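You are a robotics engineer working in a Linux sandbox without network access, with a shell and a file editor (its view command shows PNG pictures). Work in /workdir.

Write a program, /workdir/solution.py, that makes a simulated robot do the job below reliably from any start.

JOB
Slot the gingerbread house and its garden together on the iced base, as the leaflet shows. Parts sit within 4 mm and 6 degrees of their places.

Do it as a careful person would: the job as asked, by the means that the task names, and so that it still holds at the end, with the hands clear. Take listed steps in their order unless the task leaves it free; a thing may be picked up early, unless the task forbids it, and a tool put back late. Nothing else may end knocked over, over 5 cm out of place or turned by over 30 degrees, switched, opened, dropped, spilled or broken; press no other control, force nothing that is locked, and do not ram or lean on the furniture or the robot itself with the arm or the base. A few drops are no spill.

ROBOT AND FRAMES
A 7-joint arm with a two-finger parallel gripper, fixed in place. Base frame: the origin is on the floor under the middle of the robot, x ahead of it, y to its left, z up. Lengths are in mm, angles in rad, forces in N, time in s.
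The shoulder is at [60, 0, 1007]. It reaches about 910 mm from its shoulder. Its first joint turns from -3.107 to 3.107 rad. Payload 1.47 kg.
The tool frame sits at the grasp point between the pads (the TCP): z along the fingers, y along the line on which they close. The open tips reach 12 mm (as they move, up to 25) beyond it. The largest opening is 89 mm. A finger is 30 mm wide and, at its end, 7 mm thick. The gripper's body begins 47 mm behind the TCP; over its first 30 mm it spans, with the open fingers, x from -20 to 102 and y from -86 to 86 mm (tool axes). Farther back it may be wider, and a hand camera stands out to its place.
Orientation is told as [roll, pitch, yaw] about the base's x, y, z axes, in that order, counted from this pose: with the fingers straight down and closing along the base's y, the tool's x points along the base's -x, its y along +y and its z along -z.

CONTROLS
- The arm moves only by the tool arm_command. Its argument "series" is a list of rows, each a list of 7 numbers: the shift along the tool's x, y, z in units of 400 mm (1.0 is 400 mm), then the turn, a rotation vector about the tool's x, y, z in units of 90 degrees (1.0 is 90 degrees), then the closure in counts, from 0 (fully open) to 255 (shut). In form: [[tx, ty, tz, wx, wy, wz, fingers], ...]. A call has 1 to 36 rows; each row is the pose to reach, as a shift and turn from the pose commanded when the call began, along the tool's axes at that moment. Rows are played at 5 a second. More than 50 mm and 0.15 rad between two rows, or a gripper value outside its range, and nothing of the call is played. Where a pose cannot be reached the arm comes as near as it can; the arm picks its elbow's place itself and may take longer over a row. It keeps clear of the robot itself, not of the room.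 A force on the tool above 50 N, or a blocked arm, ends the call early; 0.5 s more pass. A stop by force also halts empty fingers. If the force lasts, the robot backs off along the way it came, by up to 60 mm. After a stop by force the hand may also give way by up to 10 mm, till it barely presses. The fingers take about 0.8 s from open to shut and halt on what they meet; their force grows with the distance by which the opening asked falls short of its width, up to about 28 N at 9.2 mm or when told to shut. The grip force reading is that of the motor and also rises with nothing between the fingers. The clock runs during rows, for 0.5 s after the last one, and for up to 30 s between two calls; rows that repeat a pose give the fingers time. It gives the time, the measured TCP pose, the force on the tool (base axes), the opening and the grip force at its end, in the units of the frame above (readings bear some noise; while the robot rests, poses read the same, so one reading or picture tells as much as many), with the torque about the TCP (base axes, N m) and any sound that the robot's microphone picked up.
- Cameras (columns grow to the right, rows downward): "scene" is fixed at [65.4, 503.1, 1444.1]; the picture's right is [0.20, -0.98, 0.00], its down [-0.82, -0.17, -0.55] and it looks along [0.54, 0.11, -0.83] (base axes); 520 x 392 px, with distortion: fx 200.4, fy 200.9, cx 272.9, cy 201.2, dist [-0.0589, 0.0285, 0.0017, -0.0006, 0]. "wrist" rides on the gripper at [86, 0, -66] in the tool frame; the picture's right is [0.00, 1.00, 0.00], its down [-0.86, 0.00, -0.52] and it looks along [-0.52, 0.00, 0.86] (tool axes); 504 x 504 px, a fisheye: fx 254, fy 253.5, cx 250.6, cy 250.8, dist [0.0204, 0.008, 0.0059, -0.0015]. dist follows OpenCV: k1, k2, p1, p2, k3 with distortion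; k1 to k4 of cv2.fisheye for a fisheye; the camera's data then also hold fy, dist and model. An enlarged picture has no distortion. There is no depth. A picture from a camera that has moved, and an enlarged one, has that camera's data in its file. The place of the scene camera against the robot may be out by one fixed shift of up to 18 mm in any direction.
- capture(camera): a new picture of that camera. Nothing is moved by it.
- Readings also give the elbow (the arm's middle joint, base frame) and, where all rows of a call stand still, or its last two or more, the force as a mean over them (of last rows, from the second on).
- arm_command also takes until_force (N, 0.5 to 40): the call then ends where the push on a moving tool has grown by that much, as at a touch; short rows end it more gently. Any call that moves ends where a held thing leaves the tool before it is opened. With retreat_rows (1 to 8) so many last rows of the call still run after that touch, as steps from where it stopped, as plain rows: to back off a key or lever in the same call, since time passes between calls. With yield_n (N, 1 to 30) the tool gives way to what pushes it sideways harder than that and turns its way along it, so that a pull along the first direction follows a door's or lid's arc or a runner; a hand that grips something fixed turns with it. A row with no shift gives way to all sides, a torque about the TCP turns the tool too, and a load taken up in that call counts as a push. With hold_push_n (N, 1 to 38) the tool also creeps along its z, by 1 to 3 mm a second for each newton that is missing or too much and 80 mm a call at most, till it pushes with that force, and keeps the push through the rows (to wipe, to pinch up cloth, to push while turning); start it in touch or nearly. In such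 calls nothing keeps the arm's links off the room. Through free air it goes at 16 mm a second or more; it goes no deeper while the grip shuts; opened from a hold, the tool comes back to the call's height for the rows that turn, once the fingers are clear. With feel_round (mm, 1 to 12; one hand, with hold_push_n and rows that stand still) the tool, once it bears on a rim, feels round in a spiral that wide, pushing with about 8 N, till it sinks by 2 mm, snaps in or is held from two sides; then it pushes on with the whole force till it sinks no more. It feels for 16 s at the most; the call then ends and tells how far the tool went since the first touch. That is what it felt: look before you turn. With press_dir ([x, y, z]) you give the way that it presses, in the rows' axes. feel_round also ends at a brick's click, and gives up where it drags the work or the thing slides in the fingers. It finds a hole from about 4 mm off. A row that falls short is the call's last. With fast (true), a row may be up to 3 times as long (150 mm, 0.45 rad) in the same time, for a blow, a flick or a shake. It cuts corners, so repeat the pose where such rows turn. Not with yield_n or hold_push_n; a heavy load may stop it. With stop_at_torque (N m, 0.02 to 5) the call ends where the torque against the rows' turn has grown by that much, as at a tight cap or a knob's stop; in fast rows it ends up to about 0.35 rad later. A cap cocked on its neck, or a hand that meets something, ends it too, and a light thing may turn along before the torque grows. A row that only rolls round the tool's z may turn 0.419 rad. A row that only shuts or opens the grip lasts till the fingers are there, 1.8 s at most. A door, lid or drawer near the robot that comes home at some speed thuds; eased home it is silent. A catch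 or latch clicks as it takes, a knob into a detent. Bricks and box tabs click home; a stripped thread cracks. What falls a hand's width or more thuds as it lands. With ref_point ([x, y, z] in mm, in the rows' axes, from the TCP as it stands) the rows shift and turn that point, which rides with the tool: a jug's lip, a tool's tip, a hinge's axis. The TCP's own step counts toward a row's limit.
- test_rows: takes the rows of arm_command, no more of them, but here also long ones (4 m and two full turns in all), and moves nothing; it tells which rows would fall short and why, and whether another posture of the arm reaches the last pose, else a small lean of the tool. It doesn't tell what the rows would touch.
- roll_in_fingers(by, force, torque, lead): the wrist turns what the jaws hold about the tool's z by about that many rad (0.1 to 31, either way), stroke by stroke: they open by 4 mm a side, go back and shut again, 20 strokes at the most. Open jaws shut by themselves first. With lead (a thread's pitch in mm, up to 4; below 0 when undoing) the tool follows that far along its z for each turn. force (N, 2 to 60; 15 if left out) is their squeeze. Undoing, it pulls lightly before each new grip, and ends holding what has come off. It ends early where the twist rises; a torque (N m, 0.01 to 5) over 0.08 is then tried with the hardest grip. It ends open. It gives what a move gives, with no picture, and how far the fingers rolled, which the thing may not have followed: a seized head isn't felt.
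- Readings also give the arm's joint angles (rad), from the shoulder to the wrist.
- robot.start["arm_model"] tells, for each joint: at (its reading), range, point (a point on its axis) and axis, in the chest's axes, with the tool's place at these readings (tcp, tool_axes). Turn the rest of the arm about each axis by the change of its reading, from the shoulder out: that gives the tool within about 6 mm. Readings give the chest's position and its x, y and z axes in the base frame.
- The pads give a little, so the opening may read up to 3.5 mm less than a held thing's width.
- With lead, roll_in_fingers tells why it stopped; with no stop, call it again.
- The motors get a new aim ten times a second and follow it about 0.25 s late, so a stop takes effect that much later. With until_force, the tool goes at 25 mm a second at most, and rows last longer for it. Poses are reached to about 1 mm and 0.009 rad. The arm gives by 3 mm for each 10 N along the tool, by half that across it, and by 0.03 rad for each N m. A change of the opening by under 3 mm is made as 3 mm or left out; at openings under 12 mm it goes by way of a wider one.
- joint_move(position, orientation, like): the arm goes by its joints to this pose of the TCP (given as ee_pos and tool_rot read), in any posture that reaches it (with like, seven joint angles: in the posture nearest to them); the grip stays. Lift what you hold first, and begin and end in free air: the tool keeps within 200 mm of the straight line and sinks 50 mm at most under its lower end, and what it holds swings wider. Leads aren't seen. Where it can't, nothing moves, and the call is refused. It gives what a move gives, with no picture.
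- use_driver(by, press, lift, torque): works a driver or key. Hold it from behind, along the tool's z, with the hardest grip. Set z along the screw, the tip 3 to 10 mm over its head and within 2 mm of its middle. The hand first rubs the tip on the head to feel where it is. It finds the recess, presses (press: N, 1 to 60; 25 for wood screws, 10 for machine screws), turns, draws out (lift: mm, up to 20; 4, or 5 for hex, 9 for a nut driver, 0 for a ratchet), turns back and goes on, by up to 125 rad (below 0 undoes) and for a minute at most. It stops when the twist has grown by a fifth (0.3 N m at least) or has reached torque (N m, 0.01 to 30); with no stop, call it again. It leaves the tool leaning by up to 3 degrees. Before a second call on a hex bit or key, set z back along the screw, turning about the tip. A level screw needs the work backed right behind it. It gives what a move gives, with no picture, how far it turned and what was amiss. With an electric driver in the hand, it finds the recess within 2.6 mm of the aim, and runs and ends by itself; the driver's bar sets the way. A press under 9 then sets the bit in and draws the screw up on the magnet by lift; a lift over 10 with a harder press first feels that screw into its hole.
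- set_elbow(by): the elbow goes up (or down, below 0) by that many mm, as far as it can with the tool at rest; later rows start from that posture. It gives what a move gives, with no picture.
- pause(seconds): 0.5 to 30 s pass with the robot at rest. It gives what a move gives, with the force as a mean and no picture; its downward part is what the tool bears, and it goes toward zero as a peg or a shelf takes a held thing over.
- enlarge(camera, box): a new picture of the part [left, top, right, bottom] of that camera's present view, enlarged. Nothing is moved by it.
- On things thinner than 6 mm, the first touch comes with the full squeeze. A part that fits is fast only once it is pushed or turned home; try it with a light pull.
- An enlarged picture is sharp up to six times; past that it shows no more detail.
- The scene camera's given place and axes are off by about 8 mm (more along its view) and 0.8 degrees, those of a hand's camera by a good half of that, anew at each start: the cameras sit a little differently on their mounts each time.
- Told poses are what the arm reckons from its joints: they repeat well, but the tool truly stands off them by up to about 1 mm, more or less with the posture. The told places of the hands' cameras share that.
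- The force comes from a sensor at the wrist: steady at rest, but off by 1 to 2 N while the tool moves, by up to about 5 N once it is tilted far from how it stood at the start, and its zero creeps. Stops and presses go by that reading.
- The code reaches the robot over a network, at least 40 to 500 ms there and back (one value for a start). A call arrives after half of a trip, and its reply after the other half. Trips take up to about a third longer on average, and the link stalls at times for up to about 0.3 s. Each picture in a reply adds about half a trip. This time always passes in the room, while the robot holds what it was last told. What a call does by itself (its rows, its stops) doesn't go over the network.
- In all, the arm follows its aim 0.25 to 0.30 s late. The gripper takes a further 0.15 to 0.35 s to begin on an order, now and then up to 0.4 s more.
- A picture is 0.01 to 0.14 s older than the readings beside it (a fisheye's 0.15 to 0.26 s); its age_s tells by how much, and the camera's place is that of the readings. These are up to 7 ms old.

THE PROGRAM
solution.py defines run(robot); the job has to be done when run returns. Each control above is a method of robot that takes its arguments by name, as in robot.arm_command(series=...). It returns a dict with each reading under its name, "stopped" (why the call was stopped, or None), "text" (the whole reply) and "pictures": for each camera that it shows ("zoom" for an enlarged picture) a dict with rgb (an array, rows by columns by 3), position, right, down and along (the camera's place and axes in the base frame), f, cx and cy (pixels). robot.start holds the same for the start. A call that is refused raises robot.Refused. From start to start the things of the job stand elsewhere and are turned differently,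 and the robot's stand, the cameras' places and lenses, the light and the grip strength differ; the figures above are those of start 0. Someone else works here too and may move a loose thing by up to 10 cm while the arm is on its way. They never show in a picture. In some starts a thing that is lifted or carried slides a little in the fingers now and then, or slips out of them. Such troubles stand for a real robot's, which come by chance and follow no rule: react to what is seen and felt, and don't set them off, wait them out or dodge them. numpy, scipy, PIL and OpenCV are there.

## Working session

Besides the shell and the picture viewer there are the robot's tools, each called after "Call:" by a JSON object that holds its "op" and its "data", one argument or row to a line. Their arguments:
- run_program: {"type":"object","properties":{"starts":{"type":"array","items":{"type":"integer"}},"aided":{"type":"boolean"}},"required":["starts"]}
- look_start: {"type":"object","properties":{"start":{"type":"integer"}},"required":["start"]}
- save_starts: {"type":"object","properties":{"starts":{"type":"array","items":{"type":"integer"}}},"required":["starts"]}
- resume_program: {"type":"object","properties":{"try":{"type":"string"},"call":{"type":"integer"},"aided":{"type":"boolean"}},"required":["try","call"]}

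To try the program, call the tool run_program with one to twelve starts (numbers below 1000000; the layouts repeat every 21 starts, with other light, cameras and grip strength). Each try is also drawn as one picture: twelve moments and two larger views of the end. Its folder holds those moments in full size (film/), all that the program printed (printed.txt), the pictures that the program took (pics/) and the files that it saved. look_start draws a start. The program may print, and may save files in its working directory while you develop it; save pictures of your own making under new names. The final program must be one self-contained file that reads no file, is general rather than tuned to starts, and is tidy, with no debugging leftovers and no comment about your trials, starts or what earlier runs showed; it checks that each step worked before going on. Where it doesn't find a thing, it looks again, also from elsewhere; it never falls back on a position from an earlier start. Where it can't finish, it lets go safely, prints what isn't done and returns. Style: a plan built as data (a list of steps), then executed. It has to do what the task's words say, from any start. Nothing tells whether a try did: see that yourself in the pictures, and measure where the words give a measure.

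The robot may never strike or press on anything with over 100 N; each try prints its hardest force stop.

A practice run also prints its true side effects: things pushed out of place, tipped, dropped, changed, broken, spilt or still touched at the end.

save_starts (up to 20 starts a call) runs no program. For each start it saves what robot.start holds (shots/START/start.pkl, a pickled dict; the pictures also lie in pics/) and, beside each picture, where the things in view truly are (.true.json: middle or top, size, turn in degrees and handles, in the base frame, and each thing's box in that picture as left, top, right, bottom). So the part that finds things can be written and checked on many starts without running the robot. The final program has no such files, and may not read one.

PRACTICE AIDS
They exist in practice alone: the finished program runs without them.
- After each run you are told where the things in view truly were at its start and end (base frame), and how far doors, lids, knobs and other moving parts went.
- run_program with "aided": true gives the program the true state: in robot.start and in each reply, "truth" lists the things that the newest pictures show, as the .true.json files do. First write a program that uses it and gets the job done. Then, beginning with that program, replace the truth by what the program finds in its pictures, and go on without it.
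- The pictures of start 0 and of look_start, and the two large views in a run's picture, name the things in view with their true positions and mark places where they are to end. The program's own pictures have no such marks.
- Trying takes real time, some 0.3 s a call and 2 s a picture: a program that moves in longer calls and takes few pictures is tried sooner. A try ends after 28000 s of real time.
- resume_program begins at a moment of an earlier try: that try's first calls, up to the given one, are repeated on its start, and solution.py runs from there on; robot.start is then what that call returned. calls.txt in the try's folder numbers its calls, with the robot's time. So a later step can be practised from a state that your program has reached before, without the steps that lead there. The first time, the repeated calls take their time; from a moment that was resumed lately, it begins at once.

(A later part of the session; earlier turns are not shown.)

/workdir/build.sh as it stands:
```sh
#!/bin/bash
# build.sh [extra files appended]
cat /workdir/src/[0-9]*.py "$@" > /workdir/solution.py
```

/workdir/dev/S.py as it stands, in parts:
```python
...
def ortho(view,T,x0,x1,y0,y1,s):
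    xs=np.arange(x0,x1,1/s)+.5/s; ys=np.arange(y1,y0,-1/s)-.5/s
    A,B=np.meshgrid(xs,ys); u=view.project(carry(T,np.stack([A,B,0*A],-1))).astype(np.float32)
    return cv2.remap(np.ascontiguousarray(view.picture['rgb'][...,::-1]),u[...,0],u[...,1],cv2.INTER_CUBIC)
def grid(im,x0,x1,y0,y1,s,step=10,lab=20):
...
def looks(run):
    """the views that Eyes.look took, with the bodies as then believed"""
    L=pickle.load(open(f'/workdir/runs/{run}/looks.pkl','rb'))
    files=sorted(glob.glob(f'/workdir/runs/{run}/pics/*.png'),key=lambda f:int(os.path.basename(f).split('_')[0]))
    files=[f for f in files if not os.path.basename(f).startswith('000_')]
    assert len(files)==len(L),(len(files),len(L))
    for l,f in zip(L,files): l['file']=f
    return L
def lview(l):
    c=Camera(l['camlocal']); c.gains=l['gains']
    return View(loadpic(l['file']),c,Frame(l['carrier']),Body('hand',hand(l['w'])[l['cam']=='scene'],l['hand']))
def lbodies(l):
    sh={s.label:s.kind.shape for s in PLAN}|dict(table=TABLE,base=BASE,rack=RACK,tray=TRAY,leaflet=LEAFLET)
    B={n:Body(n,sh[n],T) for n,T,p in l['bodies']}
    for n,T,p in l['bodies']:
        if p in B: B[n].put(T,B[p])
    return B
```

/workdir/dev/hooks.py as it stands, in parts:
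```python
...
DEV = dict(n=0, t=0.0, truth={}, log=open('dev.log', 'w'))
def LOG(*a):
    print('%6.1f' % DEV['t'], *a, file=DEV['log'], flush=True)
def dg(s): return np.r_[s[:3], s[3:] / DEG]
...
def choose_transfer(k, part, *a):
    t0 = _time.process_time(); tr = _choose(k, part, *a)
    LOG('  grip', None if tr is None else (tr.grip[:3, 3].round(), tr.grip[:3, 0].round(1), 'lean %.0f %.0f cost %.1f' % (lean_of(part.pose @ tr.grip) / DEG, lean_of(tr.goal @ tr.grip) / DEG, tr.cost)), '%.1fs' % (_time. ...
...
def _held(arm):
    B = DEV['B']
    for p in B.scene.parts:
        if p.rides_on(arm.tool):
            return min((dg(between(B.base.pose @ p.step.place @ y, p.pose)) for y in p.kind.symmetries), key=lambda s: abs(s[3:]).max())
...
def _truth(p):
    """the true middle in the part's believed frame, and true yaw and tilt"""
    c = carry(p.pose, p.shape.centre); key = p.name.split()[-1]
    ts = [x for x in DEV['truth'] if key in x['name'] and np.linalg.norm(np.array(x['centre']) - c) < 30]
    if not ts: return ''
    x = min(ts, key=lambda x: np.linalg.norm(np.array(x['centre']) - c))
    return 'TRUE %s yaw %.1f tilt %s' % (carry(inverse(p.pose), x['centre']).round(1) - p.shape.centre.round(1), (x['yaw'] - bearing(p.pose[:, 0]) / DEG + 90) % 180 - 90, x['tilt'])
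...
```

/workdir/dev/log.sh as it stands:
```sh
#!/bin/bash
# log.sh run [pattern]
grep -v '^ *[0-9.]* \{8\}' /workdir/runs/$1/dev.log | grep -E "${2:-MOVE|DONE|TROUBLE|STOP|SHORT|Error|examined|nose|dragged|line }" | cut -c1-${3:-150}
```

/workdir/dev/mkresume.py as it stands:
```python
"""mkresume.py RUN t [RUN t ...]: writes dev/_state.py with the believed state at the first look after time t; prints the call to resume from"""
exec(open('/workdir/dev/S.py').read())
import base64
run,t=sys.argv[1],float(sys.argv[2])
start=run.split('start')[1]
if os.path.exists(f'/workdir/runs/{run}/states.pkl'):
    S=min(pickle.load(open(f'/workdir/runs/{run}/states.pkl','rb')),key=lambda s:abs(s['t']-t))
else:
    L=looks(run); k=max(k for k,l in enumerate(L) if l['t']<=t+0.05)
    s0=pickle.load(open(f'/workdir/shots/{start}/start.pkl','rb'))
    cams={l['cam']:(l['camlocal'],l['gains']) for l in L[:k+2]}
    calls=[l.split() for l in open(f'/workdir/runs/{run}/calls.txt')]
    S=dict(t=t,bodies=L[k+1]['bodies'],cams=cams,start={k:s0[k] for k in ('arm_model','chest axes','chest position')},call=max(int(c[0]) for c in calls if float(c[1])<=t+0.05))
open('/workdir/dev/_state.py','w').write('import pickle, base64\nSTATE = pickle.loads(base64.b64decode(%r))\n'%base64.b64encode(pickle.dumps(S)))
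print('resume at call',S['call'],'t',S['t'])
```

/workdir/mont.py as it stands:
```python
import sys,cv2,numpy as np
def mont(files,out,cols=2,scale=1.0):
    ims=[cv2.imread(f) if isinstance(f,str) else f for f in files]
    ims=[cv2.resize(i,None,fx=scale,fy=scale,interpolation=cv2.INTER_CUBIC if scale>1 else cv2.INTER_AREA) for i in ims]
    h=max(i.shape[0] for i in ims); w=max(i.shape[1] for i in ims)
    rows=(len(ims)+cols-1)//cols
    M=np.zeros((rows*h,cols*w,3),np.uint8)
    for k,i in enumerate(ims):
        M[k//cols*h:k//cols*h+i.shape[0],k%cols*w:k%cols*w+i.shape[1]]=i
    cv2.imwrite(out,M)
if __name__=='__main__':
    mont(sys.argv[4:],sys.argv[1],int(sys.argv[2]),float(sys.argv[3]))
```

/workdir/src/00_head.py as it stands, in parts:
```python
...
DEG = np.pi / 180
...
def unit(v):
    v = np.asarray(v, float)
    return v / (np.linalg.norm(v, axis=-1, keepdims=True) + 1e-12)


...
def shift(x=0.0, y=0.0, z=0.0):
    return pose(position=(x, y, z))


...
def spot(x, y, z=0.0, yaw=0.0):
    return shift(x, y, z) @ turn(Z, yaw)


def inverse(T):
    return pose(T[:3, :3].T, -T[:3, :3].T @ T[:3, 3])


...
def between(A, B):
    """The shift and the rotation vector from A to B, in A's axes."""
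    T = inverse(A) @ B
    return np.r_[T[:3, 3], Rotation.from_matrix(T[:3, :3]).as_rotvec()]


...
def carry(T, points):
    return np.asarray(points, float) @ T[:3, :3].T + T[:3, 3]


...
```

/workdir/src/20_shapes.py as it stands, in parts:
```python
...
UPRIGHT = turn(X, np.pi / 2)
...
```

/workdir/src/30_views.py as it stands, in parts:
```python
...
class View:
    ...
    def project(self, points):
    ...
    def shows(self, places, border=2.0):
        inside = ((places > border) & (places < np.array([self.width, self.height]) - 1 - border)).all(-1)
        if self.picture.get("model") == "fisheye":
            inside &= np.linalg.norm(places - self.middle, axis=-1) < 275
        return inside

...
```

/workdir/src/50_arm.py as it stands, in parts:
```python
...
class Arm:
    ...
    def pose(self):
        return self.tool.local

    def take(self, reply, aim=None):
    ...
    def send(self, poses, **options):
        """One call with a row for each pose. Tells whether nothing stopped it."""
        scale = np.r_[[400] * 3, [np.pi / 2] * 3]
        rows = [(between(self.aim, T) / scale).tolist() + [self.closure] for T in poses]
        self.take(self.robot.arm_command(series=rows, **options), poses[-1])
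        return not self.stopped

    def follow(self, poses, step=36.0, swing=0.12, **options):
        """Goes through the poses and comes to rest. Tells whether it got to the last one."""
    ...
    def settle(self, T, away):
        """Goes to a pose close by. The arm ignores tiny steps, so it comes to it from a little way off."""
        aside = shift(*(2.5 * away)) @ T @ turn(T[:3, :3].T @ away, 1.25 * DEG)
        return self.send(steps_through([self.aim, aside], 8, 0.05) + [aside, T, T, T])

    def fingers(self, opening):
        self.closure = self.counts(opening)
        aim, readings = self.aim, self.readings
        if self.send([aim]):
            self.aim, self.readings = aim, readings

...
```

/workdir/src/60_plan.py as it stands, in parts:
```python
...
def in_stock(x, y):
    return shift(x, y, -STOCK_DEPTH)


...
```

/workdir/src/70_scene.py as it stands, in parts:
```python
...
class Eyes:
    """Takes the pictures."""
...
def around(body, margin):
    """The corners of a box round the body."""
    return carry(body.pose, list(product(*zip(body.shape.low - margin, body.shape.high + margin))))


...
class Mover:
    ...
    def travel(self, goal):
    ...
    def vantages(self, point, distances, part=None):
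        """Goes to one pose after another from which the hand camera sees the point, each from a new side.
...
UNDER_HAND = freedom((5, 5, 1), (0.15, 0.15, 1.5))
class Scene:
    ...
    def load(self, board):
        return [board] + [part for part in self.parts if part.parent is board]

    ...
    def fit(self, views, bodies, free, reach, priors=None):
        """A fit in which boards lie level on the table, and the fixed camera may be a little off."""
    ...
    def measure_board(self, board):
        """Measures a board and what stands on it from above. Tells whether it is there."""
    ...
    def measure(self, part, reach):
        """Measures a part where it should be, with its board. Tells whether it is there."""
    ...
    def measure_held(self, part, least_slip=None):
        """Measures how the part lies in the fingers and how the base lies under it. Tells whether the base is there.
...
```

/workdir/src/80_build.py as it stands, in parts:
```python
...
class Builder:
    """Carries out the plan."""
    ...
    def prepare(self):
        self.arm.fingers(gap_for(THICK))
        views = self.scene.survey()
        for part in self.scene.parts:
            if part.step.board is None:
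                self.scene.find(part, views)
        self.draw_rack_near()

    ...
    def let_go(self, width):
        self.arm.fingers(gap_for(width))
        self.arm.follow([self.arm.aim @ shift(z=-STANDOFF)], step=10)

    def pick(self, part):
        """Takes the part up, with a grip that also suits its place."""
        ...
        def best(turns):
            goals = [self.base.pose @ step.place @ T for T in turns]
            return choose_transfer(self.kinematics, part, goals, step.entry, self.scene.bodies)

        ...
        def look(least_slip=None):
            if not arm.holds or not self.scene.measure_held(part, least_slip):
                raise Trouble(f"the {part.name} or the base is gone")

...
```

View /tmp/a.png

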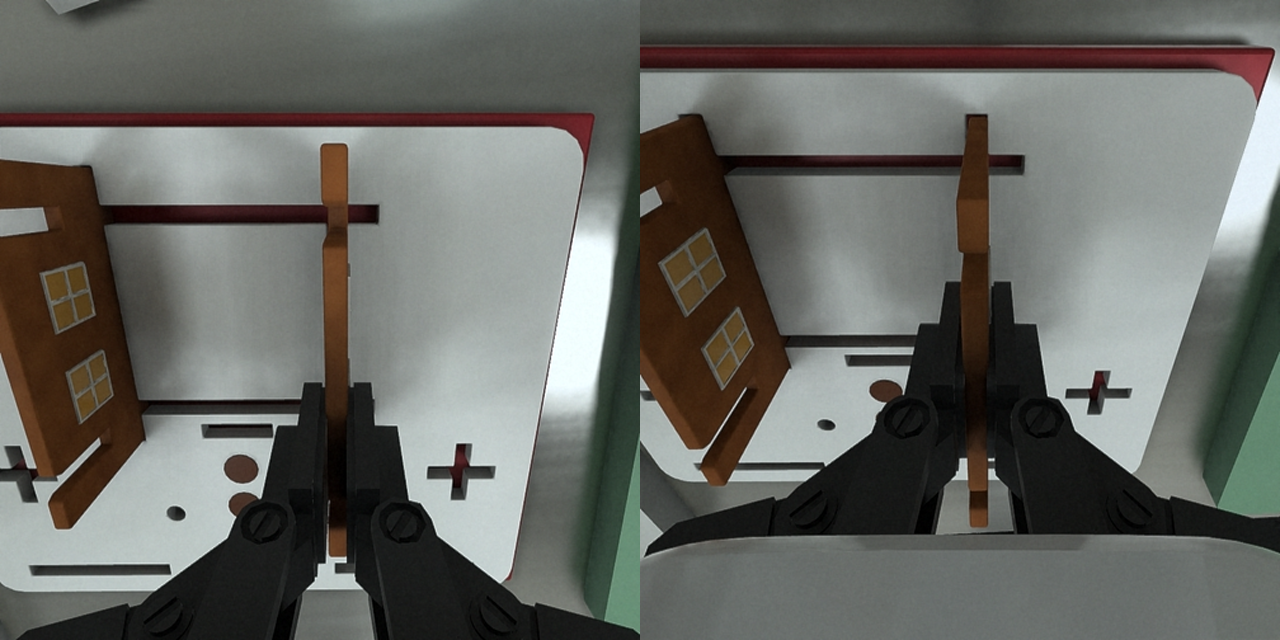

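```bash
cd /workdir && cat > dev/x13.py <<'EOF'

_look0 = Eyes.look
def _look1(self, name, points=None):
    A = self.arm.pose; v = _look0(self, name, points)
    if name == 'wrist': LOG('  PIC-READ', dg(between(A, self.arm.pose)), 'aim-read', dg(between(A, self.arm.aim)))
    return v
Eyes.look = _look1
def _exp(self):
    self.prepare(); arm = self.arm; sc = self.scene
    part = next(p for p in sc.parts if p.name == 'right side wall')
    self.pick(part); place = self.place
    def over(height, x=0.0, y=0.0, yaw=0.0): return self.base.pose @ place @ spot(x, y, height, yaw * DEG) @ inverse(part.pose) @ arm.pose
    def height(): return between(self.base.pose @ place, part.pose)[2]
    def ft():
        r = DEV['reply']; R = part.pose[:3, :3]; return np.r_[np.array(r['ft_force']) @ R, 1000 * np.array(r['ft_torque']) @ R]
    self.mover.travel(over(26)); sc.measure_held(part, 4)
    LOG('TEXT', DEV['reply']['text'])
    for dx, dy in [(2.5, 0), (-2.5, 0), (0, 2), (1, 0), (-1, 0), (0, 0)]:
        LOG('TRIAL', dx, dy)
        arm.follow([over(13)], step=3); sc.measure_held(part)
        A = arm.pose; arm.take(arm.robot.pause(seconds=1), arm.aim); LOG('  PAUSE-PIC', dg(between(A, arm.pose)))
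        arm.settle(over(13, dx, dy), Z); f0 = ft()
        for h in np.arange(11.8, 0, -1.2):
            arm.send([over(h, dx, dy)] * 3); d = ft() - f0
            LOG('  STEP %.1f' % h, _held(arm)[:3], d[:3], d[3:].round())
            if d[2] > 2.5 or abs(d[4]) > 120: break
        sc.eyes.look('wrist', around(part, 10)); LOG('  RESULT', _truth(part))
    LOG('TEXT', DEV['reply']['text'])
Builder.build = _exp
EOF
python3 dev/mkresume.py 020_start0 134.4 && ./build.sh dev/_state.py dev/hooks.py dev/x13.py
L() { dev/log.sh $1 "grip|held|guarded|settle|closed|measured|TROUBLE|SHORT|examined|line|Error" 170 | sed 's/np.float64//g; s/array//g; s/  */ /g; s/\[ /[/g' | awk -v a=$2 -v b=$3 '$1>=a && $1<=b'; }; L 020_start0 1086 1185; echo; dev/log.sh 020_start5 "grip|held|closed|measured|TROUBLE|STOP|examined|guarded" 170 | tail -8 | sed 's/np.float64//g; s/array//g; s/  */ /g'
```

```text
resume at call 52 t 134.4
1086.3 examined True [0.7 -0.4 -1. -0. 0.2 -0.4] TRUE [0.6 1. -0.3] yaw 0.8 tilt 0
1086.3 grip (([12., 0., 72.]), ([-1. , 0. , 0.2]), 'lean 10 10 cost 3.8') 2.7s
1096.0 measured True TRUE [-6.4 0.5 -1.3] yaw 0.7 tilt 2
1098.5 measured True TRUE [-6.1 0.8 -1.4] yaw 0.5 tilt 2
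1102.8 guarded True None [-0.6, 0.2, 0.1]
1104.4 closed 8.1 F 27.6 joints [0.47 0.4 -0.12 1.95 0.13 0.82 -2.06]
1115.5 held [-0.18 0.76 25.75 -0.67 -1. 0.11] IH [-0.1 -0.1 -0. -0.8 -0.8 0.3] w 8.1 TRUE [-3.4 0.4 -1. ] yaw -0.7 tilt 8
1120.9 guarded True [-0.03 -0.35 14.03 -0. 0.24 0.13] [-0.3, 0.3, -0.4]
1120.9 held [-0.83 -0.05 13.69 0.09 0.29 0.14] IH [-0.1 -0.1 0. -0.7 -0.9 0.3] w 8.1 TRUE [-3.5 0.2 -0.7] yaw 0.2 tilt 9
1123.8 settle [0.62 -0.65 12.63 -0.09 -0.28 0.42]
1125.6 settle [0.25 -0.19 12.74 0.08 0.24 0.05]
1128.4 guarded False [-0.16 -0.37 8.14 0.08 0.24 0.05] [-0.6, 0.5, 0.1]
1147.7 SHORT [-2.67 0.16 1.47 -0.33 -0.55 -1.14] [1.2 0.34 -0.23 2.01 -0.12 0.87 1.93] low a turn about the tool's z of: [1.222, -5.236] chest position: [-0.2, 
1147.7 held [4.14 1.04 8.86 0.67 -1.48 1.18] IH [0.4 -0.1 0. -0.6 -1.8 0.4] w 8.1 TRUE [-6.1 -0.3 -1.2] yaw 0.2 tilt 13
1152.0 settle [1.07 -0.07 12.86 -0.34 -0.16 0.11]
1153.8 settle [0.95 0.42 13.02 0.17 0.12 -0.11]
1157.0 guarded False [1.59 -0.37 6.42 0.17 0.12 -0.11] [-0.3, 0.8, 0.5]
1174.4 SHORT [-0.8 0.81 3.52 0.02 0. -0.11] [1.21 0.35 -0.22 2.01 -0.16 0.87 1.99] since the first touch: [-0.7, -0.2, -3.8] chest position: [-0.3, -0.0, 1
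1181.8 examined False [-0. -0. 0. 0. 0. -0.] TRUE [5.7 1.2 -18.3] yaw 0.4 tilt 70
1181.8 TROUBLE the left candy cane isn't where it was put

 394.2 examined True [ 0.3 0.3 -1.4 0.2 0. 0.1] TRUE [-0. 0.4 0.9] yaw -0.2 tilt 0
 394.2 grip (([ 1., 0., 88.]), ([ 0.9, 0. , -0.5]), 'lean 30 30 cost 1.8') 0.1s
 403.9 measured True TRUE [-4.3 1.1 -0.5] yaw -0.0 tilt 0
 406.0 measured True TRUE [-2. 0.6 -0.5] yaw -0.3 tilt 0
 409.8 guarded True None [-0.4, 0.4, 0.1]
 411.8 closed 5.2 F 20.4 joints [ 0.72 0.96 -0.21 1.11 0.76 0.83 1.92]
 415.9 STOP stopped in row 5: the held thing left the tool; the commanded pose is [-0.4, 0.7, 0.0] w 0.4
 415.9 TROUBLE the arm didn't get through
```

Call:
{"op": "resume_program", "data": {
  "try": "020_start0",
  "call": 52,
  "aided": true
}}

```text
start 0: the program ran to its end; ended at 264 s after 85 calls; force stops 0; side effects: gh wall0 is still touched; picture: runs/021_start0/film.png
truly, at the start (base frame, mm): iced house base middle [436.0, 403.0, 750.0], turned -50.0 degrees; gingerbread side wall middle [181.0, 676.0, 780.0], turned -47.0 degrees; gingerbread gable middle [225.0, 717.0, 803.0], turned -47.0 degrees; dark tree half middle [114.0, 660.0, 782.0], turned -47.0 degrees; light tree half middle [205.0, 562.0, 787.0], turned -47.0 degrees; gingerbread fence middle [93.0, 595.0, 767.0], turned -47.0 degrees; gingerbread roof panel middle [646.0, 259.0, 772.0], turned -46.0 degrees; candy cane middle [550.0, 196.0, 782.0], turned -46.0 degrees; gingerbread side wall middle [271.0, 580.0, 780.0], turned -47.0 degrees; gingerbread gable middle [314.0, 621.0, 803.0], turned -47.0 degrees; dark tree half middle [159.0, 612.0, 782.0], turned -47.0 degrees; light tree half middle [250.0, 514.0, 787.0], turned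 -47.0 degrees; gingerbread fence middle [183.0, 498.0, 767.0], turned -47.0 degrees; gingerbread roof panel middle [736.0, 167.0, 772.0], turned -46.0 degrees; candy cane middle [592.0, 153.0, 782.0], turned -46.0 degrees; chocolate door middle [97.0, 509.0, 773.0], turned -47.0 degrees
truly, at the end (base frame, mm): iced house base middle [436.0, 403.0, 750.0], turned -50.0 degrees; gingerbread side wall middle [494.0, 393.0, 789.0], turned -140.0 degrees; gingerbread gable middle [225.0, 717.0, 803.0], turned -47.0 degrees; dark tree half middle [114.0, 660.0, 782.0], turned -47.0 degrees; light tree half middle [205.0, 562.0, 787.0], turned -47.0 degrees; gingerbread fence middle [93.0, 595.0, 767.0], turned -47.0 degrees; gingerbread roof panel middle [646.0, 259.0, 772.0], turned -46.0 degrees; candy cane middle [550.0, 196.0, 782.0], turned -46.0 degrees; gingerbread side wall middle [438.0, 463.0, 783.0], turned -140.0 degrees; gingerbread gable middle [314.0, 621.0, 803.0], turned -47.0 degrees; dark tree half middle [159.0, 612.0, 782.0], turned -47.0 degrees; light tree half middle [250.0, 514.0, 787.0], turned -47.0 degrees; gingerbread fence middle [183.0, 498.0, 767.0], turned -47.0 degrees; gingerbread roof panel middle [736.0, 167.0, 772.0], turned -46.0 degrees; candy cane middle [592.0, 153.0, 782.0], turned -46.0 degrees; chocolate door middle [97.0, 509.0, 773.0], turned -47.0 degrees
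```

```bash
cd /workdir && dev/log.sh 021_start0 "TRIAL|STEP|RESULT|PIC|Error" 130 | sed 's/np.float64//g; s/  */ /g; s/\[ /[/g' | cut -d' ' -f3-; grep -A14 "TEXT" runs/021_start0/dev.log | tail -15 | cut -c1-250
```

```text
PIC-READ [-1.21 -0.43 0.06 -0.04 -0.16 0.06] aim-read [0. 0. 0. 0. 0. 0.]
PIC-READ [-0.58 -0.27 -0.43 -0.1 -0.14 -0.01] aim-read [0. 0. 0. 0. 0. 0.]
PIC-READ [-0.19 0.11 0.21 -0. 0.02 0.03] aim-read [0. 0. 0. 0. 0. 0.]
TRIAL 2.5 0
PIC-READ [-0.25 -0.1 -0. -0. 0.02 0.03] aim-read [-0.09 -0.14 -0.12 -0.01 0.07 -0.02]
PAUSE-PIC [0.26 0.1 -0.1 0. -0.02 -0.03]
STEP 11.8 [2.43 0.32 11.85] [0.08 -0.06 0.3 ] [14. 1. 0.]
STEP 10.6 [2.37 0.24 10.75] [0.03 -0.28 0.2 ] [44. -10. 0.]
STEP 9.4 [2.51 0.25 9.75] [-0.11 -0.29 0.2 ] [45. -24. -10.]
STEP 8.2 [2.36 0.24 8.85] [-0.12 -0.29 0.7 ] [46. -38. -10.]
STEP 7.0 [1.96 0.06 7.95] [-0.64 -0.76 2.9 ] [81. -28. -10.]
PIC-READ [-0.51 -0.12 0.2 0. -0. 0.08] aim-read [-0.42 0.02 0.61 0.06 -0.09 0.06]
RESULT TRUE [-1.3 -1.3 -1.2] yaw 0.5 tilt 1
TRIAL -2.5 0
PIC-READ [-0.33 -0.31 0.09 -0.01 -0.03 0.06] aim-read [-0.3 0.03 0.02 0.06 -0.09 0.06]
PAUSE-PIC [0.31 0.31 0.01 0.01 0.03 -0.06]
STEP 11.8 [-1.95 -0.67 11.8 ] [-0.03 0.28 0.1 ] [-49. -12. 0.]
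STEP 10.6 [-2.99 -0.2 10.7 ] [0.02 0.5 0.1 ] [-51. 16. 0.]
STEP 9.4 [-3.05 -0.11 10.19] [0.13 0.15 1. ] [-38. 96. 10.]
STEP 8.2 [-3.09 -0.24 8.66] [0.65 -0.15 2.1 ] [-3. 106. 1.]
STEP 7.0 [-3.18 -0.04 7.36] [0.49 0.11 2.2 ] [-12. 49. 0.]
STEP 5.8 [-2.3 -0.38 5.76] [-0.33 0.53 1.8 ] [16. 129. -9.]
PIC-READ [-0.37 -0.13 0.15 -0.09 0.03 0.02] aim-read [0.28 0.18 -0.03 -0.1 -0.11 -0.06]
RESULT TRUE [-1.3 -1.3 -0.1] yaw 0.5 tilt 2
TRIAL 0 2
PIC-READ [-0.14 0.1 0.28 -0.05 -0.05 -0.01] aim-read [0.57 0.03 -0.51 -0.1 0.02 -0.06]
PAUSE-PIC [0.22 -0.03 -0.26 0.05 0.05 0.01]
STEP 11.8 [0.17 2.34 11.75] [-0.14 -0.01 0.2 ] [1. -14. 0.]
STEP 10.6 [0.13 2.51 10.43] [-0.29 0.12 0.3 ] [-18. -37. 11.]
STEP 9.4 [-0.06 2.28 9.63] [-0.34 -0.1 0.9 ] [17. -27. 1.]
STEP 8.2 [-0.34 2.25 8.93] [-0.78 -0.14 2.6 ] [30. -11. 1.]
PIC-READ [-0.28 0.02 0.13 -0.07 -0.08 -0.01] aim-read [-0.03 -0.15 0.45 0.04 -0.27 0.04]
RESULT TRUE [-2.1 -1.2 -0.3] yaw 0.4 tilt 1
TRIAL 1 0
PIC-READ [-0.42 -0.14 0.36 -0.12 -0.08 -0. ] aim-read [-0.28 0.08 -0.2 0. -0.18 -0. ]
PAUSE-PIC [0.42 0.15 -0.36 0.12 0.08 0. ]
STEP 11.8 [1.03 0.01 11.58] [0.14 0.01 0.2 ] [8. -6. -10.]
STEP 10.6 [0.99 -0.34 10.68] [-0.06 -0.08 0.2 ] [15. -13. -10.]
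STEP 9.4 [0.9 -0.14 9.38] [-0.08 0.06 0.2 ] [-5. -22. -0.]
STEP 8.2 [1.36 -0.52 8.08] [-0.54 -0.2 1.9 ] [-13. -15. -10.]
STEP 7.0 [1.39 -0.29 7.68] [-0.07 -0.07 2.4 ] [-19. -23. -10.]
STEP 5.8 [0.57 -0. 6.89] [0.04 -0.42 3. ] [-65. -63. -20.]
PIC-READ [0.08 -0.21 0.25 -0.09 -0.04 0.03] aim-read [-0.34 -0.01 0.73 -0.01 -0.1 -0.01]
RESULT TRUE [-0.9 -1.3 -0.1] yaw 0.5 tilt 1
TRIAL -1 0
PIC-READ [-0.26 -0.02 0.19 -0.03 -0.02 0.04] aim-read [0.36 -0.36 -0.6 0.07 0.03 -0.01]
PAUSE-PIC [0.12 0.03 -0.22 0.03 0.02 -0.04]
STEP 11.8 [-0.67 -0.07 12.02] [0.08 -0.06 -0. ] [6. 8. -0.]
STEP 10.6 [-0.81 -0.08 9.92] [0.01 -0.14 -0.2 ] [20. 9. -0.]
STEP 9.4 [-0.81 -0.08 8.72] [0.17 -0.27 -0.2 ] [32. 39. -10.]
STEP 8.2 [-0.88 -0.16 8.72] [0.09 -0.2 -0.1 ] [27. 17. -0.]
STEP 7.0 [-1.3 -0.2 6.62] [0.09 -0.2 0. ] [20. 9. -0.]
STEP 5.8 [-1.22 -0.27 5.62] [0.08 -0.06 -0.1 ] [5. 22. -0.]
STEP 4.6 [-0.96 -0.1 4.52] [0.35 0.1 -0.1 ] [-5. 56. -0.]
STEP 3.4 [-1.25 0.02 3.52] [0.3 -0.11 0.1 ] [18. 37. -0.]
STEP 2.2 [-1.18 -0.05 2.22] [0.22 -0.05 -0. ] [5. 22. -0.]
STEP 1.0 [-1.16 -0.19 1.22] [0.09 -0.21 -0.4 ] [35. 10. -10.]
PIC-READ [-0.41 -0. -0.09 -0.02 -0.06 0.04] aim-read [-0.19 0.21 0.15 0.06 0.03 0. ]
RESULT TRUE [-0.9 -1.2 -0.9] yaw 0.5 tilt 1
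TRIAL 0 0
PIC-READ [-0.36 -0.06 -0.09 -0.04 -0.07 0.04] aim-read [0.07 -0.14 -0.57 0.06 0.03 0. ]
PAUSE-PIC [0.28 0.13 0.18 0.04 0.07 -0.04]
STEP 11.8 [-0.03 0.18 11.96] [0.22 -0.05 -0. ] [5. 22. -0.]
STEP 10.6 [0.06 -0.03 10.86] [0.01 -0.14 -0.1 ] [13. 15. -0.]
STEP 9.4 [0.05 0.11 9.66] [0.24 -0.33 -0.3 ] [24. 45. -0.]
STEP 8.2 [0.12 0.05 8.86] [0.15 -0.13 -0.4 ] [18. 37. -0.]
STEP 7.0 [-0.53 -0.28 6.63] [-0. -0. 0.5] [42. 4. 11.]
STEP 5.8 [-0.51 -0.42 6.13] [0.09 -0.22 2.2 ] [43. -74. 0.]
STEP 4.6 [-0.06 0.19 5.81] [-0.88 -1.08 2.4 ] [-18. -37. -20.]
STEP 3.4 [-0.52 0.08 5.06] [-1.45 -0.35 3.5 ] [1. -14. 0.]
PIC-READ [-0.61 0.28 0.05 -0. -0. -0.01] aim-read [-0.63 0.04 1.16 0.07 0.02 -0.08]
RESULT TRUE [0.2 -1.1 -0.5] yaw 0.6 tilt 3
 168.7   PIC-READ [-0.25 -0.1  -0.   -0.    0.02  0.03] aim-read [-0.09 -0.14 -0.12 -0.01  0.07 -0.02]
--
 263.1 TEXT t: 263.1
ee_pos: [477.9, 378.6, 824.5]
tool_rot: [0.002, 0.173, -2.453]
ft_force: [0.4, 0.8, 3.4]
mean force: [0.18, 0.69, 3.27]
ft_torque: [0.01, -0.06, -0.02]
gripper_width: 5.6
grip_force: 10.2
joint angles: [0.726, 0.391, 0.012, 2.021, -0.028, 0.559, 0.07]
elbow: [178.9, 107.0, 1258.1]
joints allow a turn about the tool's z of: [3.665, -3.84]
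chest position: [-0.2, -0.0, 1006.9]
chest axes: [[1.0, 0.0, 0.0], [0.0, 1.0, 0.0], [0.0, 0.0, 1.0]]
```

```bash
cd /workdir && for r in 0 4 5 8; do echo "start $r"; dev/log.sh 020_start$r "MOVE|closed" 40 | sed 's/  */ /g' | awk '/MOVE/{printf "\n%s %s %s:",$3,$4,$5} /closed/{printf " %s/%s",$3,$5}' | tr '\n' '|'; echo; done; echo; dev/log.sh 020_start4 "grip|held|closed|measured|TROUBLE|STOP|examined|guarded|MOVE|fit" 150 | awk '/MOVE left candy/{f=1} f' | head -14 | sed 's/np.float64//g; s/array//g; s/  */ /g'; echo;  dev/log.sh 020_start8 "grip|held|closed|measured|TROUBLE|STOP|examined|guarded|MOVE|fit" 150 | awk '/MOVE chim/{f=1} f' | head -14 | sed 's/np.float64//g; s/array//g; s/  */ /g'; grep -n "fit" runs/020_start0/dev.log | awk '$2>1090 && $2<1125 || $1 ~ /:1[01][0-9][0-9]/' | cut -c1-170 | sed -n 1,12p; ls runs/020_start5/pics | sort -n | tail -5
```

```text
start 0
|left side wall: 5.3/26.7|right side wall: 5.6/10.4 5.6/10.2 5.6/10.7|door  : 5.9/27.0|back gable : 5.6/10.3|front gable : 5.6/10.6|snowman  : 30.0/18.5|left roof panel: 17.6/3.6|right roof panel: 17.6/3.2 17.6/2.8 17.6/2.9 17.6/2.2 17.6/2.5|chimney  : 30.5/4.6|left dark tree: 5.3/26.9|right dark tree: 5.6/10.6|left light tree: 5.6/11.0|right light tree: 5.6/10.9|left candy cane: 8.1/27.6|r = _move(se:
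start 4
 5.3/26.7|left side wall: 5.3/26.5|right side wall: 5.6/26.5|door  : 5.9/27.4|back gable : 5.3/26.0|front gable : 5.3/26.6|snowman  : 22.4/21.6|left roof panel: 17.6/3.4|right roof panel: 17.6/2.6|chimney  : 30.5/4.4|left dark tree: 5.3/27.1|right dark tree: 5.3/26.9|left light tree: 5.3/27.5|right light tree: 5.6/26.4|left candy cane:|r = _move(se:
start 5
|left side wall: 5.6/20.4|right side wall: 5.2/20.6|door  : 6.0/21.7|back gable : 5.6/21.0 5.2/20.9|front gable : 5.2/20.4|r = _move(se:
start 8
|left side wall: 5.2/26.4|right side wall: 5.2/26.9|door  : 6.1/26.4|back gable : 5.5/27.0|front gable : 5.5/26.6|snowman  : 22.0/27.6|left roof panel: 17.7/3.2|right roof panel: 17.1/3.0|chimney  : 30.4/5.0 30.4/5.5 30.4/6.0 30.4/5.3 30.4/5.8 30.4/5.8|r = _move(se:

 751.5 MOVE left candy cane
 751.5 grip (([12., 0., 72.]), ([-1. , 0. , 0.2]), 'lean 10 10 cost 3.8') 2.6s
 760.1 fit117 0.4s tray 0/0.00 left_candy_cane 217/0.53 right_candy_cane 152/0.42
 760.1 measured True TRUE [-4.9 0.4 -0.9] yaw 0.5 tilt 2
 762.0 fit118 0.3s tray 0/0.00 left_candy_cane 167/0.37 right_candy_cane 171/0.35
 762.0 measured False TRUE [-4.9 0.4 -0.9] yaw 0.5 tilt 2
 762.0 TROUBLE the left candy cane isn't where it was
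 764.7 fit119 0.4s tray 359/0.94 left_candy_cane 31/0.07 right_candy_cane 74/0.19
 769.6 fit120 0.5s tray 279/0.99 left_candy_cane 15/0.04 right_candy_cane 35/0.08
 783.4 fit121 0.5s tray 4/0.02 left_candy_cane 9/0.04 right_candy_cane 38/0.10
 788.4 fit122 0.5s tray 3/0.01
 808.6 fit123 0.4s tray 0/0.00 left_candy_cane 68/0.20 right_candy_cane 34/0.11
 814.6 fit124 0.4s tray 0/0.00 left_candy_cane 19/0.04 right_candy_cane 11/0.02
 827.8 TROUBLE the arm didn't get through

 654.4 MOVE chimney
 654.4 grip (([ 0., 0., 34.]), ([0., 1., 0.]), 'lean 0 0 cost 0.2') 0.5s
 662.9 fit123 0.2s tray 52/0.95 chimney 150/0.79 right_candy_cane 21/0.62
 662.9 measured True 
 664.6 fit124 0.2s tray 46/0.98 chimney 112/0.65 right_candy_cane 187/0.47
 664.6 measured True 
 668.0 guarded True None [0.3, -0.4, 0.3]
 669.2 closed 30.4 F 5.0 joints [-0.09 0.7 -0.07 1.54 0.06 0.9 -0.95]
 675.1 fit125 0.8s base 783/0.73 chimney 45/0.97 left_roof_panel 265/0.68 right_roof_panel 131/0.55
 675.1 fit126 0.3s base 251/0.97 chimney 38/0.97 left_roof_panel 54/0.38 right_roof_panel 70/0.53
 675.1 held [ 0.27 2.81 24.51 0.94 -0.21 0.12] IH [-1.9 0. -0. 0. 1.1 0. ] w 30.4 
 679.3 guarded True [ 0.23 0.82 10.62 0.26 0.06 0.12] [0.2, -0.3, 0.1]
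 679.3 fit127 0.4s base 297/0.89 chimney 38/0.97 left_roof_panel 55/0.40 right_roof_panel 77/0.59
 679.3 held [ 0.86 1.24 10.86 0.26 0.02 0.15] IH [-1.9 -0. -0. 0. 1.1 0.1] w 30.4 
902:1002.3   fit150 0.3s base 313/0.84 left_light_tree_half 137/0.97 left_side_wall 0/0.00 door 0/0.00 front_gable 0/0.00 snowman 0/0.00 left_dark_tree_half 63/0.63
908:1011.0   fit151 0.3s base 217/0.93 left_light_tree_half 116/0.97 left_side_wall 0/0.00 door 0/0.00 front_gable 0/0.00 snowman 0/0.00 left_dark_tree_half 52/0.49
918:1027.5   fit152 1.2s base 935/0.96 right_side_wall 32/0.94 door 0/0.00 left_roof_panel 55/0.98 right_roof_panel 70/0.73 left_dark_tree_half 89/0.48 right_dark_tree_ha
927:1036.9   fit153 0.2s rack 56/0.98 right_light_tree_half 126/0.99 left_fence 53/0.52 right_fence 10/0.91
931:1039.3   fit154 0.2s rack 95/0.99 right_light_tree_half 115/0.99 left_fence 45/0.44
938:1052.4   fit155 0.9s base 983/0.88 right_light_tree_half 158/0.95 right_side_wall 33/0.89 door 21/0.31 front_gable 6/0.60 right_dark_tree_half 155/0.76
942:1052.4   fit156 0.4s base 331/0.71 right_light_tree_half 139/0.98 right_side_wall 0/0.00 door 0/0.00 front_gable 0/0.00 right_dark_tree_half 77/0.78
948:1057.5   fit157 0.4s base 308/0.71 right_light_tree_half 140/0.99 right_side_wall 0/0.00 door 0/0.00 front_gable 0/0.00 right_dark_tree_half 78/0.80
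955:1068.0   fit158 0.4s base 251/0.94 right_light_tree_half 118/0.99 right_side_wall 0/0.00 door 0/0.00 front_gable 6/0.62 right_dark_tree_half 70/0.63
966:1086.3   fit159 1.0s base 558/0.88 right_side_wall 36/0.88 door 2/0.06 right_roof_panel 111/0.95 right_dark_tree_half 121/0.67 right_light_tree_half 228/0.95
975:1096.0   fit160 0.4s tray 0/0.00 left_candy_cane 215/0.54 right_candy_cane 213/0.56
979:1098.5   fit161 0.3s tray 0/0.00 left_candy_cane 222/0.48 right_candy_cane 305/0.61
240_scene.png
241_wrist.json
241_wrist.png
242_zoom.json
242_zoom.png
```

```bash
cd /workdir && python3 - <<'EOF'
exec(open('/workdir/dev/S.py').read())
for r in ('020_start0','020_start4','020_start5','020_start8','019_start2'):
    L=pickle.load(open(f'/workdir/runs/{r}/looks.pkl','rb')); w=[l['w'] for l in L if 12<l['w']<18]; print(r,np.unique(w,return_counts=True))
R='/workdir/runs/020_start5/'
f=sorted(glob.glob(R+'fit*.jpg'))[-1]
ims=[cv2.imread(f)]+[cv2.imread(R+'pics/'+x) for x in ('241_wrist.png','242_zoom.png')]
R='/workdir/runs/020_start0/'
ims2=[cv2.imread(R+'fit%d.jpg'%k)[:504,:504] for k in (160,161,163)]
cv2.imwrite('/tmp/a.png',np.vstack([np.hstack([cv2.resize(i,(504,504)) for i in x]) for x in (ims,ims2)]))
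EOF
tail -12 runs/020_start5/calls.txt
```

```text
020_start0 (array([16]), array([59]))
020_start4 (array([16, 17]), array([37, 17]))
020_start5 (array([16]), array([37]))
020_start8 (array([16]), array([36]))
019_start2 (array([16]), array([84]))
196 401.5 s arm_command
197 403.9 s arm_command
198 404.1 s enlarge
199 406.0 s arm_command
200 406.2 s enlarge
201 409.8 s arm_command
202 411.8 s arm_command
203 414.0 s arm_command
204 415.9 s arm_command
205 416.1 s capture
206 416.3 s capture
207 416.6 s enlarge
```

View /tmp/a.png

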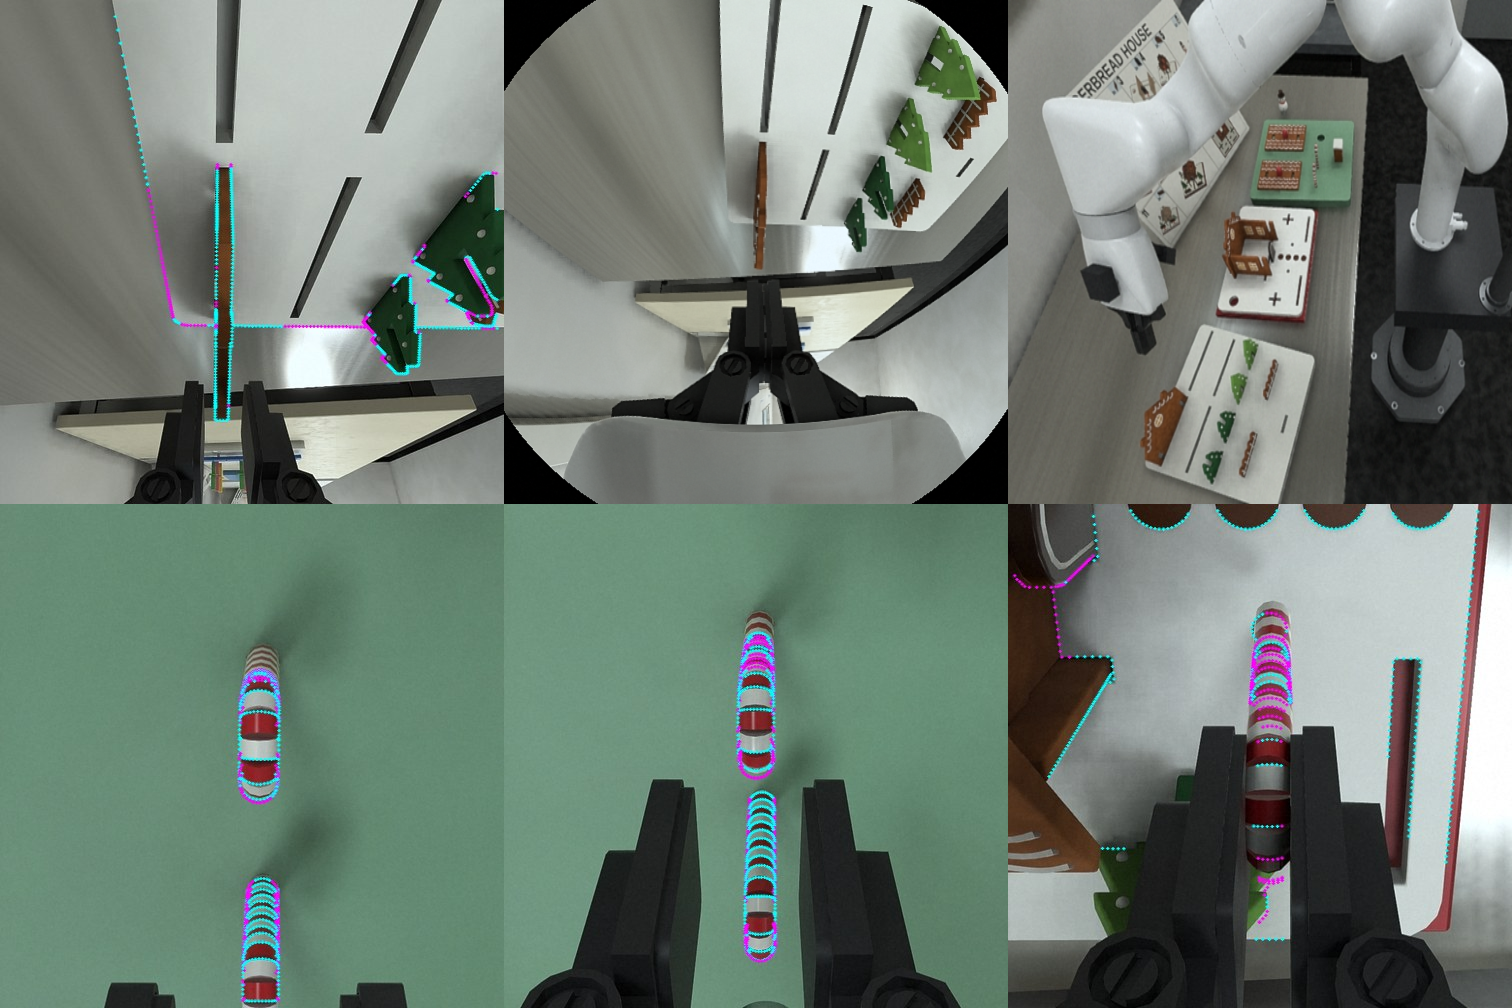

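```bash
cd /workdir && python3 - <<'EOF'
exec(open('/workdir/dev/S.py').read())
ims=[]
for r in ('020_start4','020_start0','020_start8'):
    L=looks(r); best=[]
    for l in L:
        if l['cam']!='wrist': continue
        B=lbodies(l) if any(b[0]=='right candy cane' for b in l['bodies']) else None
        if not B: continue
        c=B['right candy cane']; T=l['carrier']@l['camlocal']; d=carry(c.pose,[5,0,35])-T[:3,3]
        side=abs(unit(d)@c.pose[:3,1])
        if side>0.45 and np.linalg.norm(d)<330:
            v=lview(l); p=v.project(carry(c.pose,[[0,0,10],[10,0,66]]))
            if v.shows(p,10).all(): best.append((np.linalg.norm(p[0]-p[1]),l['t'],side,l))
    best.sort(key=lambda x:-x[0]); print(r,[(round(b[0]),b[1],round(b[2],2)) for b in best[:5]])
    for b in best[:1]:
        l=b[3]; v=lview(l); B=lbodies(l); T=B['tray'].pose@in_stock(-35.5,-113)@UPRIGHT
        ims.append(grid(ortho(v,T,-75,35,0,80,5),-75,35,0,80,5))
cv2.imwrite('/tmp/a.png',np.hstack(ims))
EOF
```

```text
020_start4 [(90, 418.8, np.float64(0.83)), (88, 466.0, np.float64(0.77)), (86, 858.4, np.float64(0.66)), (86, 1393.9, np.float64(0.66)), (86, 1175.8, np.float64(0.66))]
020_start0 [(88, 570.9, np.float64(0.83)), (87, 612.1, np.float64(0.77))]
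020_start8 [(95, 469.3, np.float64(0.84)), (22, 52.5, np.float64(0.46))]
```

View /tmp/a.png

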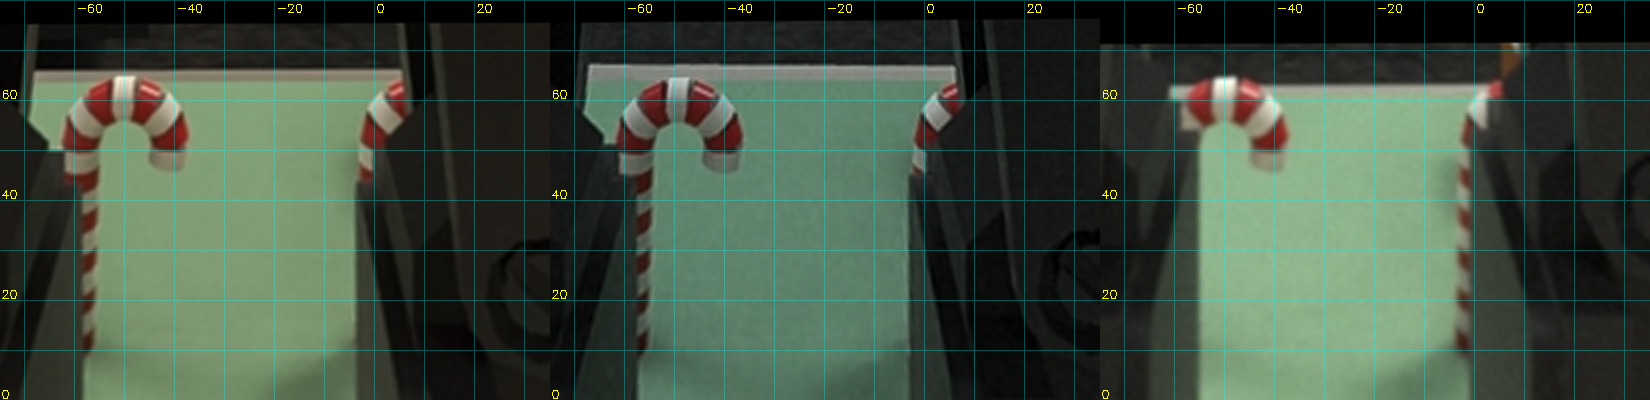

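```bash
cd /workdir && cat > dev/x14.py <<'EOF'

_look0 = Eyes.look
def _look1(self, name, points=None):
    A = self.arm.pose; v = _look0(self, name, points)
    if name == 'wrist': LOG('  PIC-READ', dg(between(A, self.arm.pose)), self.arm.joints)
    return v
Eyes.look = _look1
def _exp(self):
    self.prepare(); arm = self.arm; sc = self.scene
    P = {p.name: p for p in sc.parts}
    c = P['left candy cane']; tray = sc.boards['tray']
    sc.measure_board(tray)
    for _ in self.mover.vantages(carry(c.pose, (30, 0, 35)), [170] * 3, c):
        v = sc.eyes.look('wrist', around(tray, 0)); sc.fit([v], [tray], {tray: UNDER_HAND}, 4)
        for q in (c, P['right candy cane']): sc.eyes.look('wrist', around(q, 3)); LOG('CANE', _truth(q))
    for name in ('left roof panel', 'right roof panel', 'chimney'):
        q = P[name]
        for _ in self.mover.vantages(carry(q.pose, q.shape.centre), [200] * 2, q): sc.eyes.look('wrist', around(sc.base, 0)); LOG(name, _truth(q))
    f = P['left fence']
    tr = choose_transfer(self.kinematics, f, [f.pose], 0, sc.bodies)
    self.mover.travel(f.pose @ tr.grip @ shift(z=-45)); sc.measure(f, 8); arm.follow([f.pose @ tr.grip], step=4, until_force=5)
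    for count in (238, 241, 243, 243, 245, 245, 246, 246, 247, 247, 248, 248, 249, 249, 250):
        arm.closure = count; arm.send([arm.aim]); a = arm.opening, DEV['reply']['grip_force']
        arm.fingers(16); LOG('GRIP', count, a, arm.opening)
    self.let_go(6)
    for count in (230, 240, 244, 246, 248, 249, 250, 251, 252):
        arm.closure = count; arm.send([arm.aim]); a = arm.opening, DEV['reply']['grip_force']
        arm.fingers(16); LOG('FREE', count, a, arm.opening)
Builder.build = _exp
EOF
python3 dev/mkresume.py 020_start4 751.5 && ./build.sh dev/_state.py dev/hooks.py dev/x14.py
dev/log.sh 020_start8 "TROUBLE|examined|MOVE|guarded False" 150 | awk '/MOVE left roof/{f=1} f' | head -24 | sed 's/np.float64//g; s/array//g; s/  */ /g'; dev/log.sh 020_start4 "TROUBLE|examined|MOVE|guarded False" 150 | awk '/MOVE left roof/{f=1} f' | head -9 | sed 's/np.float64//g; s/array//g; s/  */ /g';  for r in 4 5 8; do dev/log.sh 020_start$r "MOVE|guarded False \[" 70 | sed 's/\[/ /; s/  */ /g' | awk '/MOVE/{printf " | %s %s:",$3,$4} /guarded/{printf " %s",$6}'; echo; done
```

```text
resume at call 382 t 751.5
 459.0 MOVE left roof panel
 489.6 guarded False [ 0.45 0.26 8.73 0.11 -0.25 0.09] [0.8, -0.8, -0.6]
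 505.8 examined True [-0.8 -0.6 -2.7 0.1 -1. -0. ] TRUE [-0.3 0.5 0.8] yaw -0.4 tilt 40
 505.8 MOVE right roof panel
 537.5 guarded False [-0.34 -0.3 7.8 -0.14 0.19 -0. ] [0.4, 1.7, 0.3]
 547.6 guarded False [-0.02 0.7 6.06 0.03 0.23 -0.08] [0.3, 1.4, 0.2]
 558.1 guarded False [-0.35 -1.03 5.84 -0.21 0.24 0.12] [0.4, 1.3, 0.6]
 569.6 guarded False [-0.76 -0.2 6.2 -0.04 0.11 0.14] [0.5, 1.1, 1.2]
 577.3 guarded False [ 0.28 0.15 9.24 0.05 0.08 -0.05] [0.5, 0.8, 1.2]
 586.0 guarded False [-0.3 2.73 5.7 -0.26 0.14 -0.11] [0.7, 0.7, 0.9]
 591.8 guarded False [ 0.64 -2.36 6.93 0.01 -0.07 0.29] [0.3, 1.2, 1.1]
 599.7 guarded False [ 0.88 1.48 9.41 0.04 0.08 -0.32] [0.6, 0.8, 0.9]
 609.1 guarded False [-1.28 -1.42 8.4 -0.3 0.03 0.1 ] [0.3, 0.7, 1.3]
 617.5 guarded False [-0.75 1.31 6.11 0.07 0.05 -0.19] [0.6, 0.5, 1.2]
 627.4 guarded False [ 0.97 -1.35 6.55 0. 0.24 0.07] [0.4, 0.8, 1.3]
 654.4 examined True [ 1.1 -0.1 -2. -0.1 2.6 -0.2] TRUE [-0.7 0.6 -0.2] yaw -0.2 tilt 40
 654.4 MOVE chimney
 686.2 guarded False [-0.36 0.04 2.26 -0.14 -0.03 0.05] [0.0, -0.2, 0.7]
 692.0 examined True [-4. -2.4 1.7 -0.1 4.7 -2.9] 
 718.1 guarded False [ 0.32 -0.03 1.36 -0.25 -0.05 0.06] [-0.2, -0.1, 0.4]
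 724.1 examined True [-3.4 -0.4 1.6 0.5 5.1 -2.8] 
 752.0 guarded False [-0.41 -0. 0.37 -0.04 -0.28 0.2 ] [0.1, -0.1, 1.3]
 757.8 examined True [-3.4 0.7 1.1 0.2 4.3 -2.1] 
 780.8 guarded False [-0.65 0.03 1.12 -0.22 -0.14 -0.11] [0.3, 0.2, 1.0]
 410.2 MOVE left roof panel
 457.6 examined True [ 1.2 1. -2.3 -0.5 1.4 0.6] TRUE [-0.7 0.8 0.7] yaw -0.3 tilt 40
 457.6 MOVE right roof panel
 507.2 examined True [-1.2 1. -1.5 0.5 -2.5 0.5] TRUE [-0.1 0.5 0.8] yaw -0.2 tilt 40
 507.2 MOVE chimney
 536.2 guarded False [ 0.07 0.57 2.33 -0.02 0.13 0.07] [-0.2, 0.5, 0.3]
 542.2 examined True [-3. -1.1 1.7 0.5 4.1 0.6] 
 542.2 MOVE left dark tree half
 573.4 guarded False [ 0.49 0.59 0.33 0.01 -0.3 0.09] [-0.2, 0.5, 0.8]
 | left side: -0.65 | right side: 10.66 7.7 7.66 -0.24 | door : 0.17 | back gable: -0.05 | front gable: 8.29 -0.98 | snowman : 5.34 | left roof: | right roof: | chimney : 2.33 | left dark: 0.33 | right dark: 7.46 7.87 -0.61 | left light: 8.41 11.72 7.42 -1.02 | right light: -0.03 | left candy: | r =:
 | left side: -0.2 | right side: 8.4 -0.47 | door : 7.77 | back gable: 8.15 8.88 3.6 7.25 6.38 7.6 8.37 6.79 8.58 4.15 | front gable: | r =:
 | left side: 0.12 | right side: 7.59 6.38 5.49 1.69 | door : 0.41 | back gable: 8.79 9.71 7.08 4.27 | front gable: 31.06 31.35 30.76 30.58 30.89 30.65 8.52 11. 10.85 7.94 8.21 -0.49 | snowman : -0.04 | left roof: 8.73 | right roof: 7.8 6.06 5.84 6.2 9.24 5.7 6.93 9.41 8.4 6.11 6.55 | chimney : 2.26 1.36 0.37 1.12 1.1 0.72 | r =:
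```

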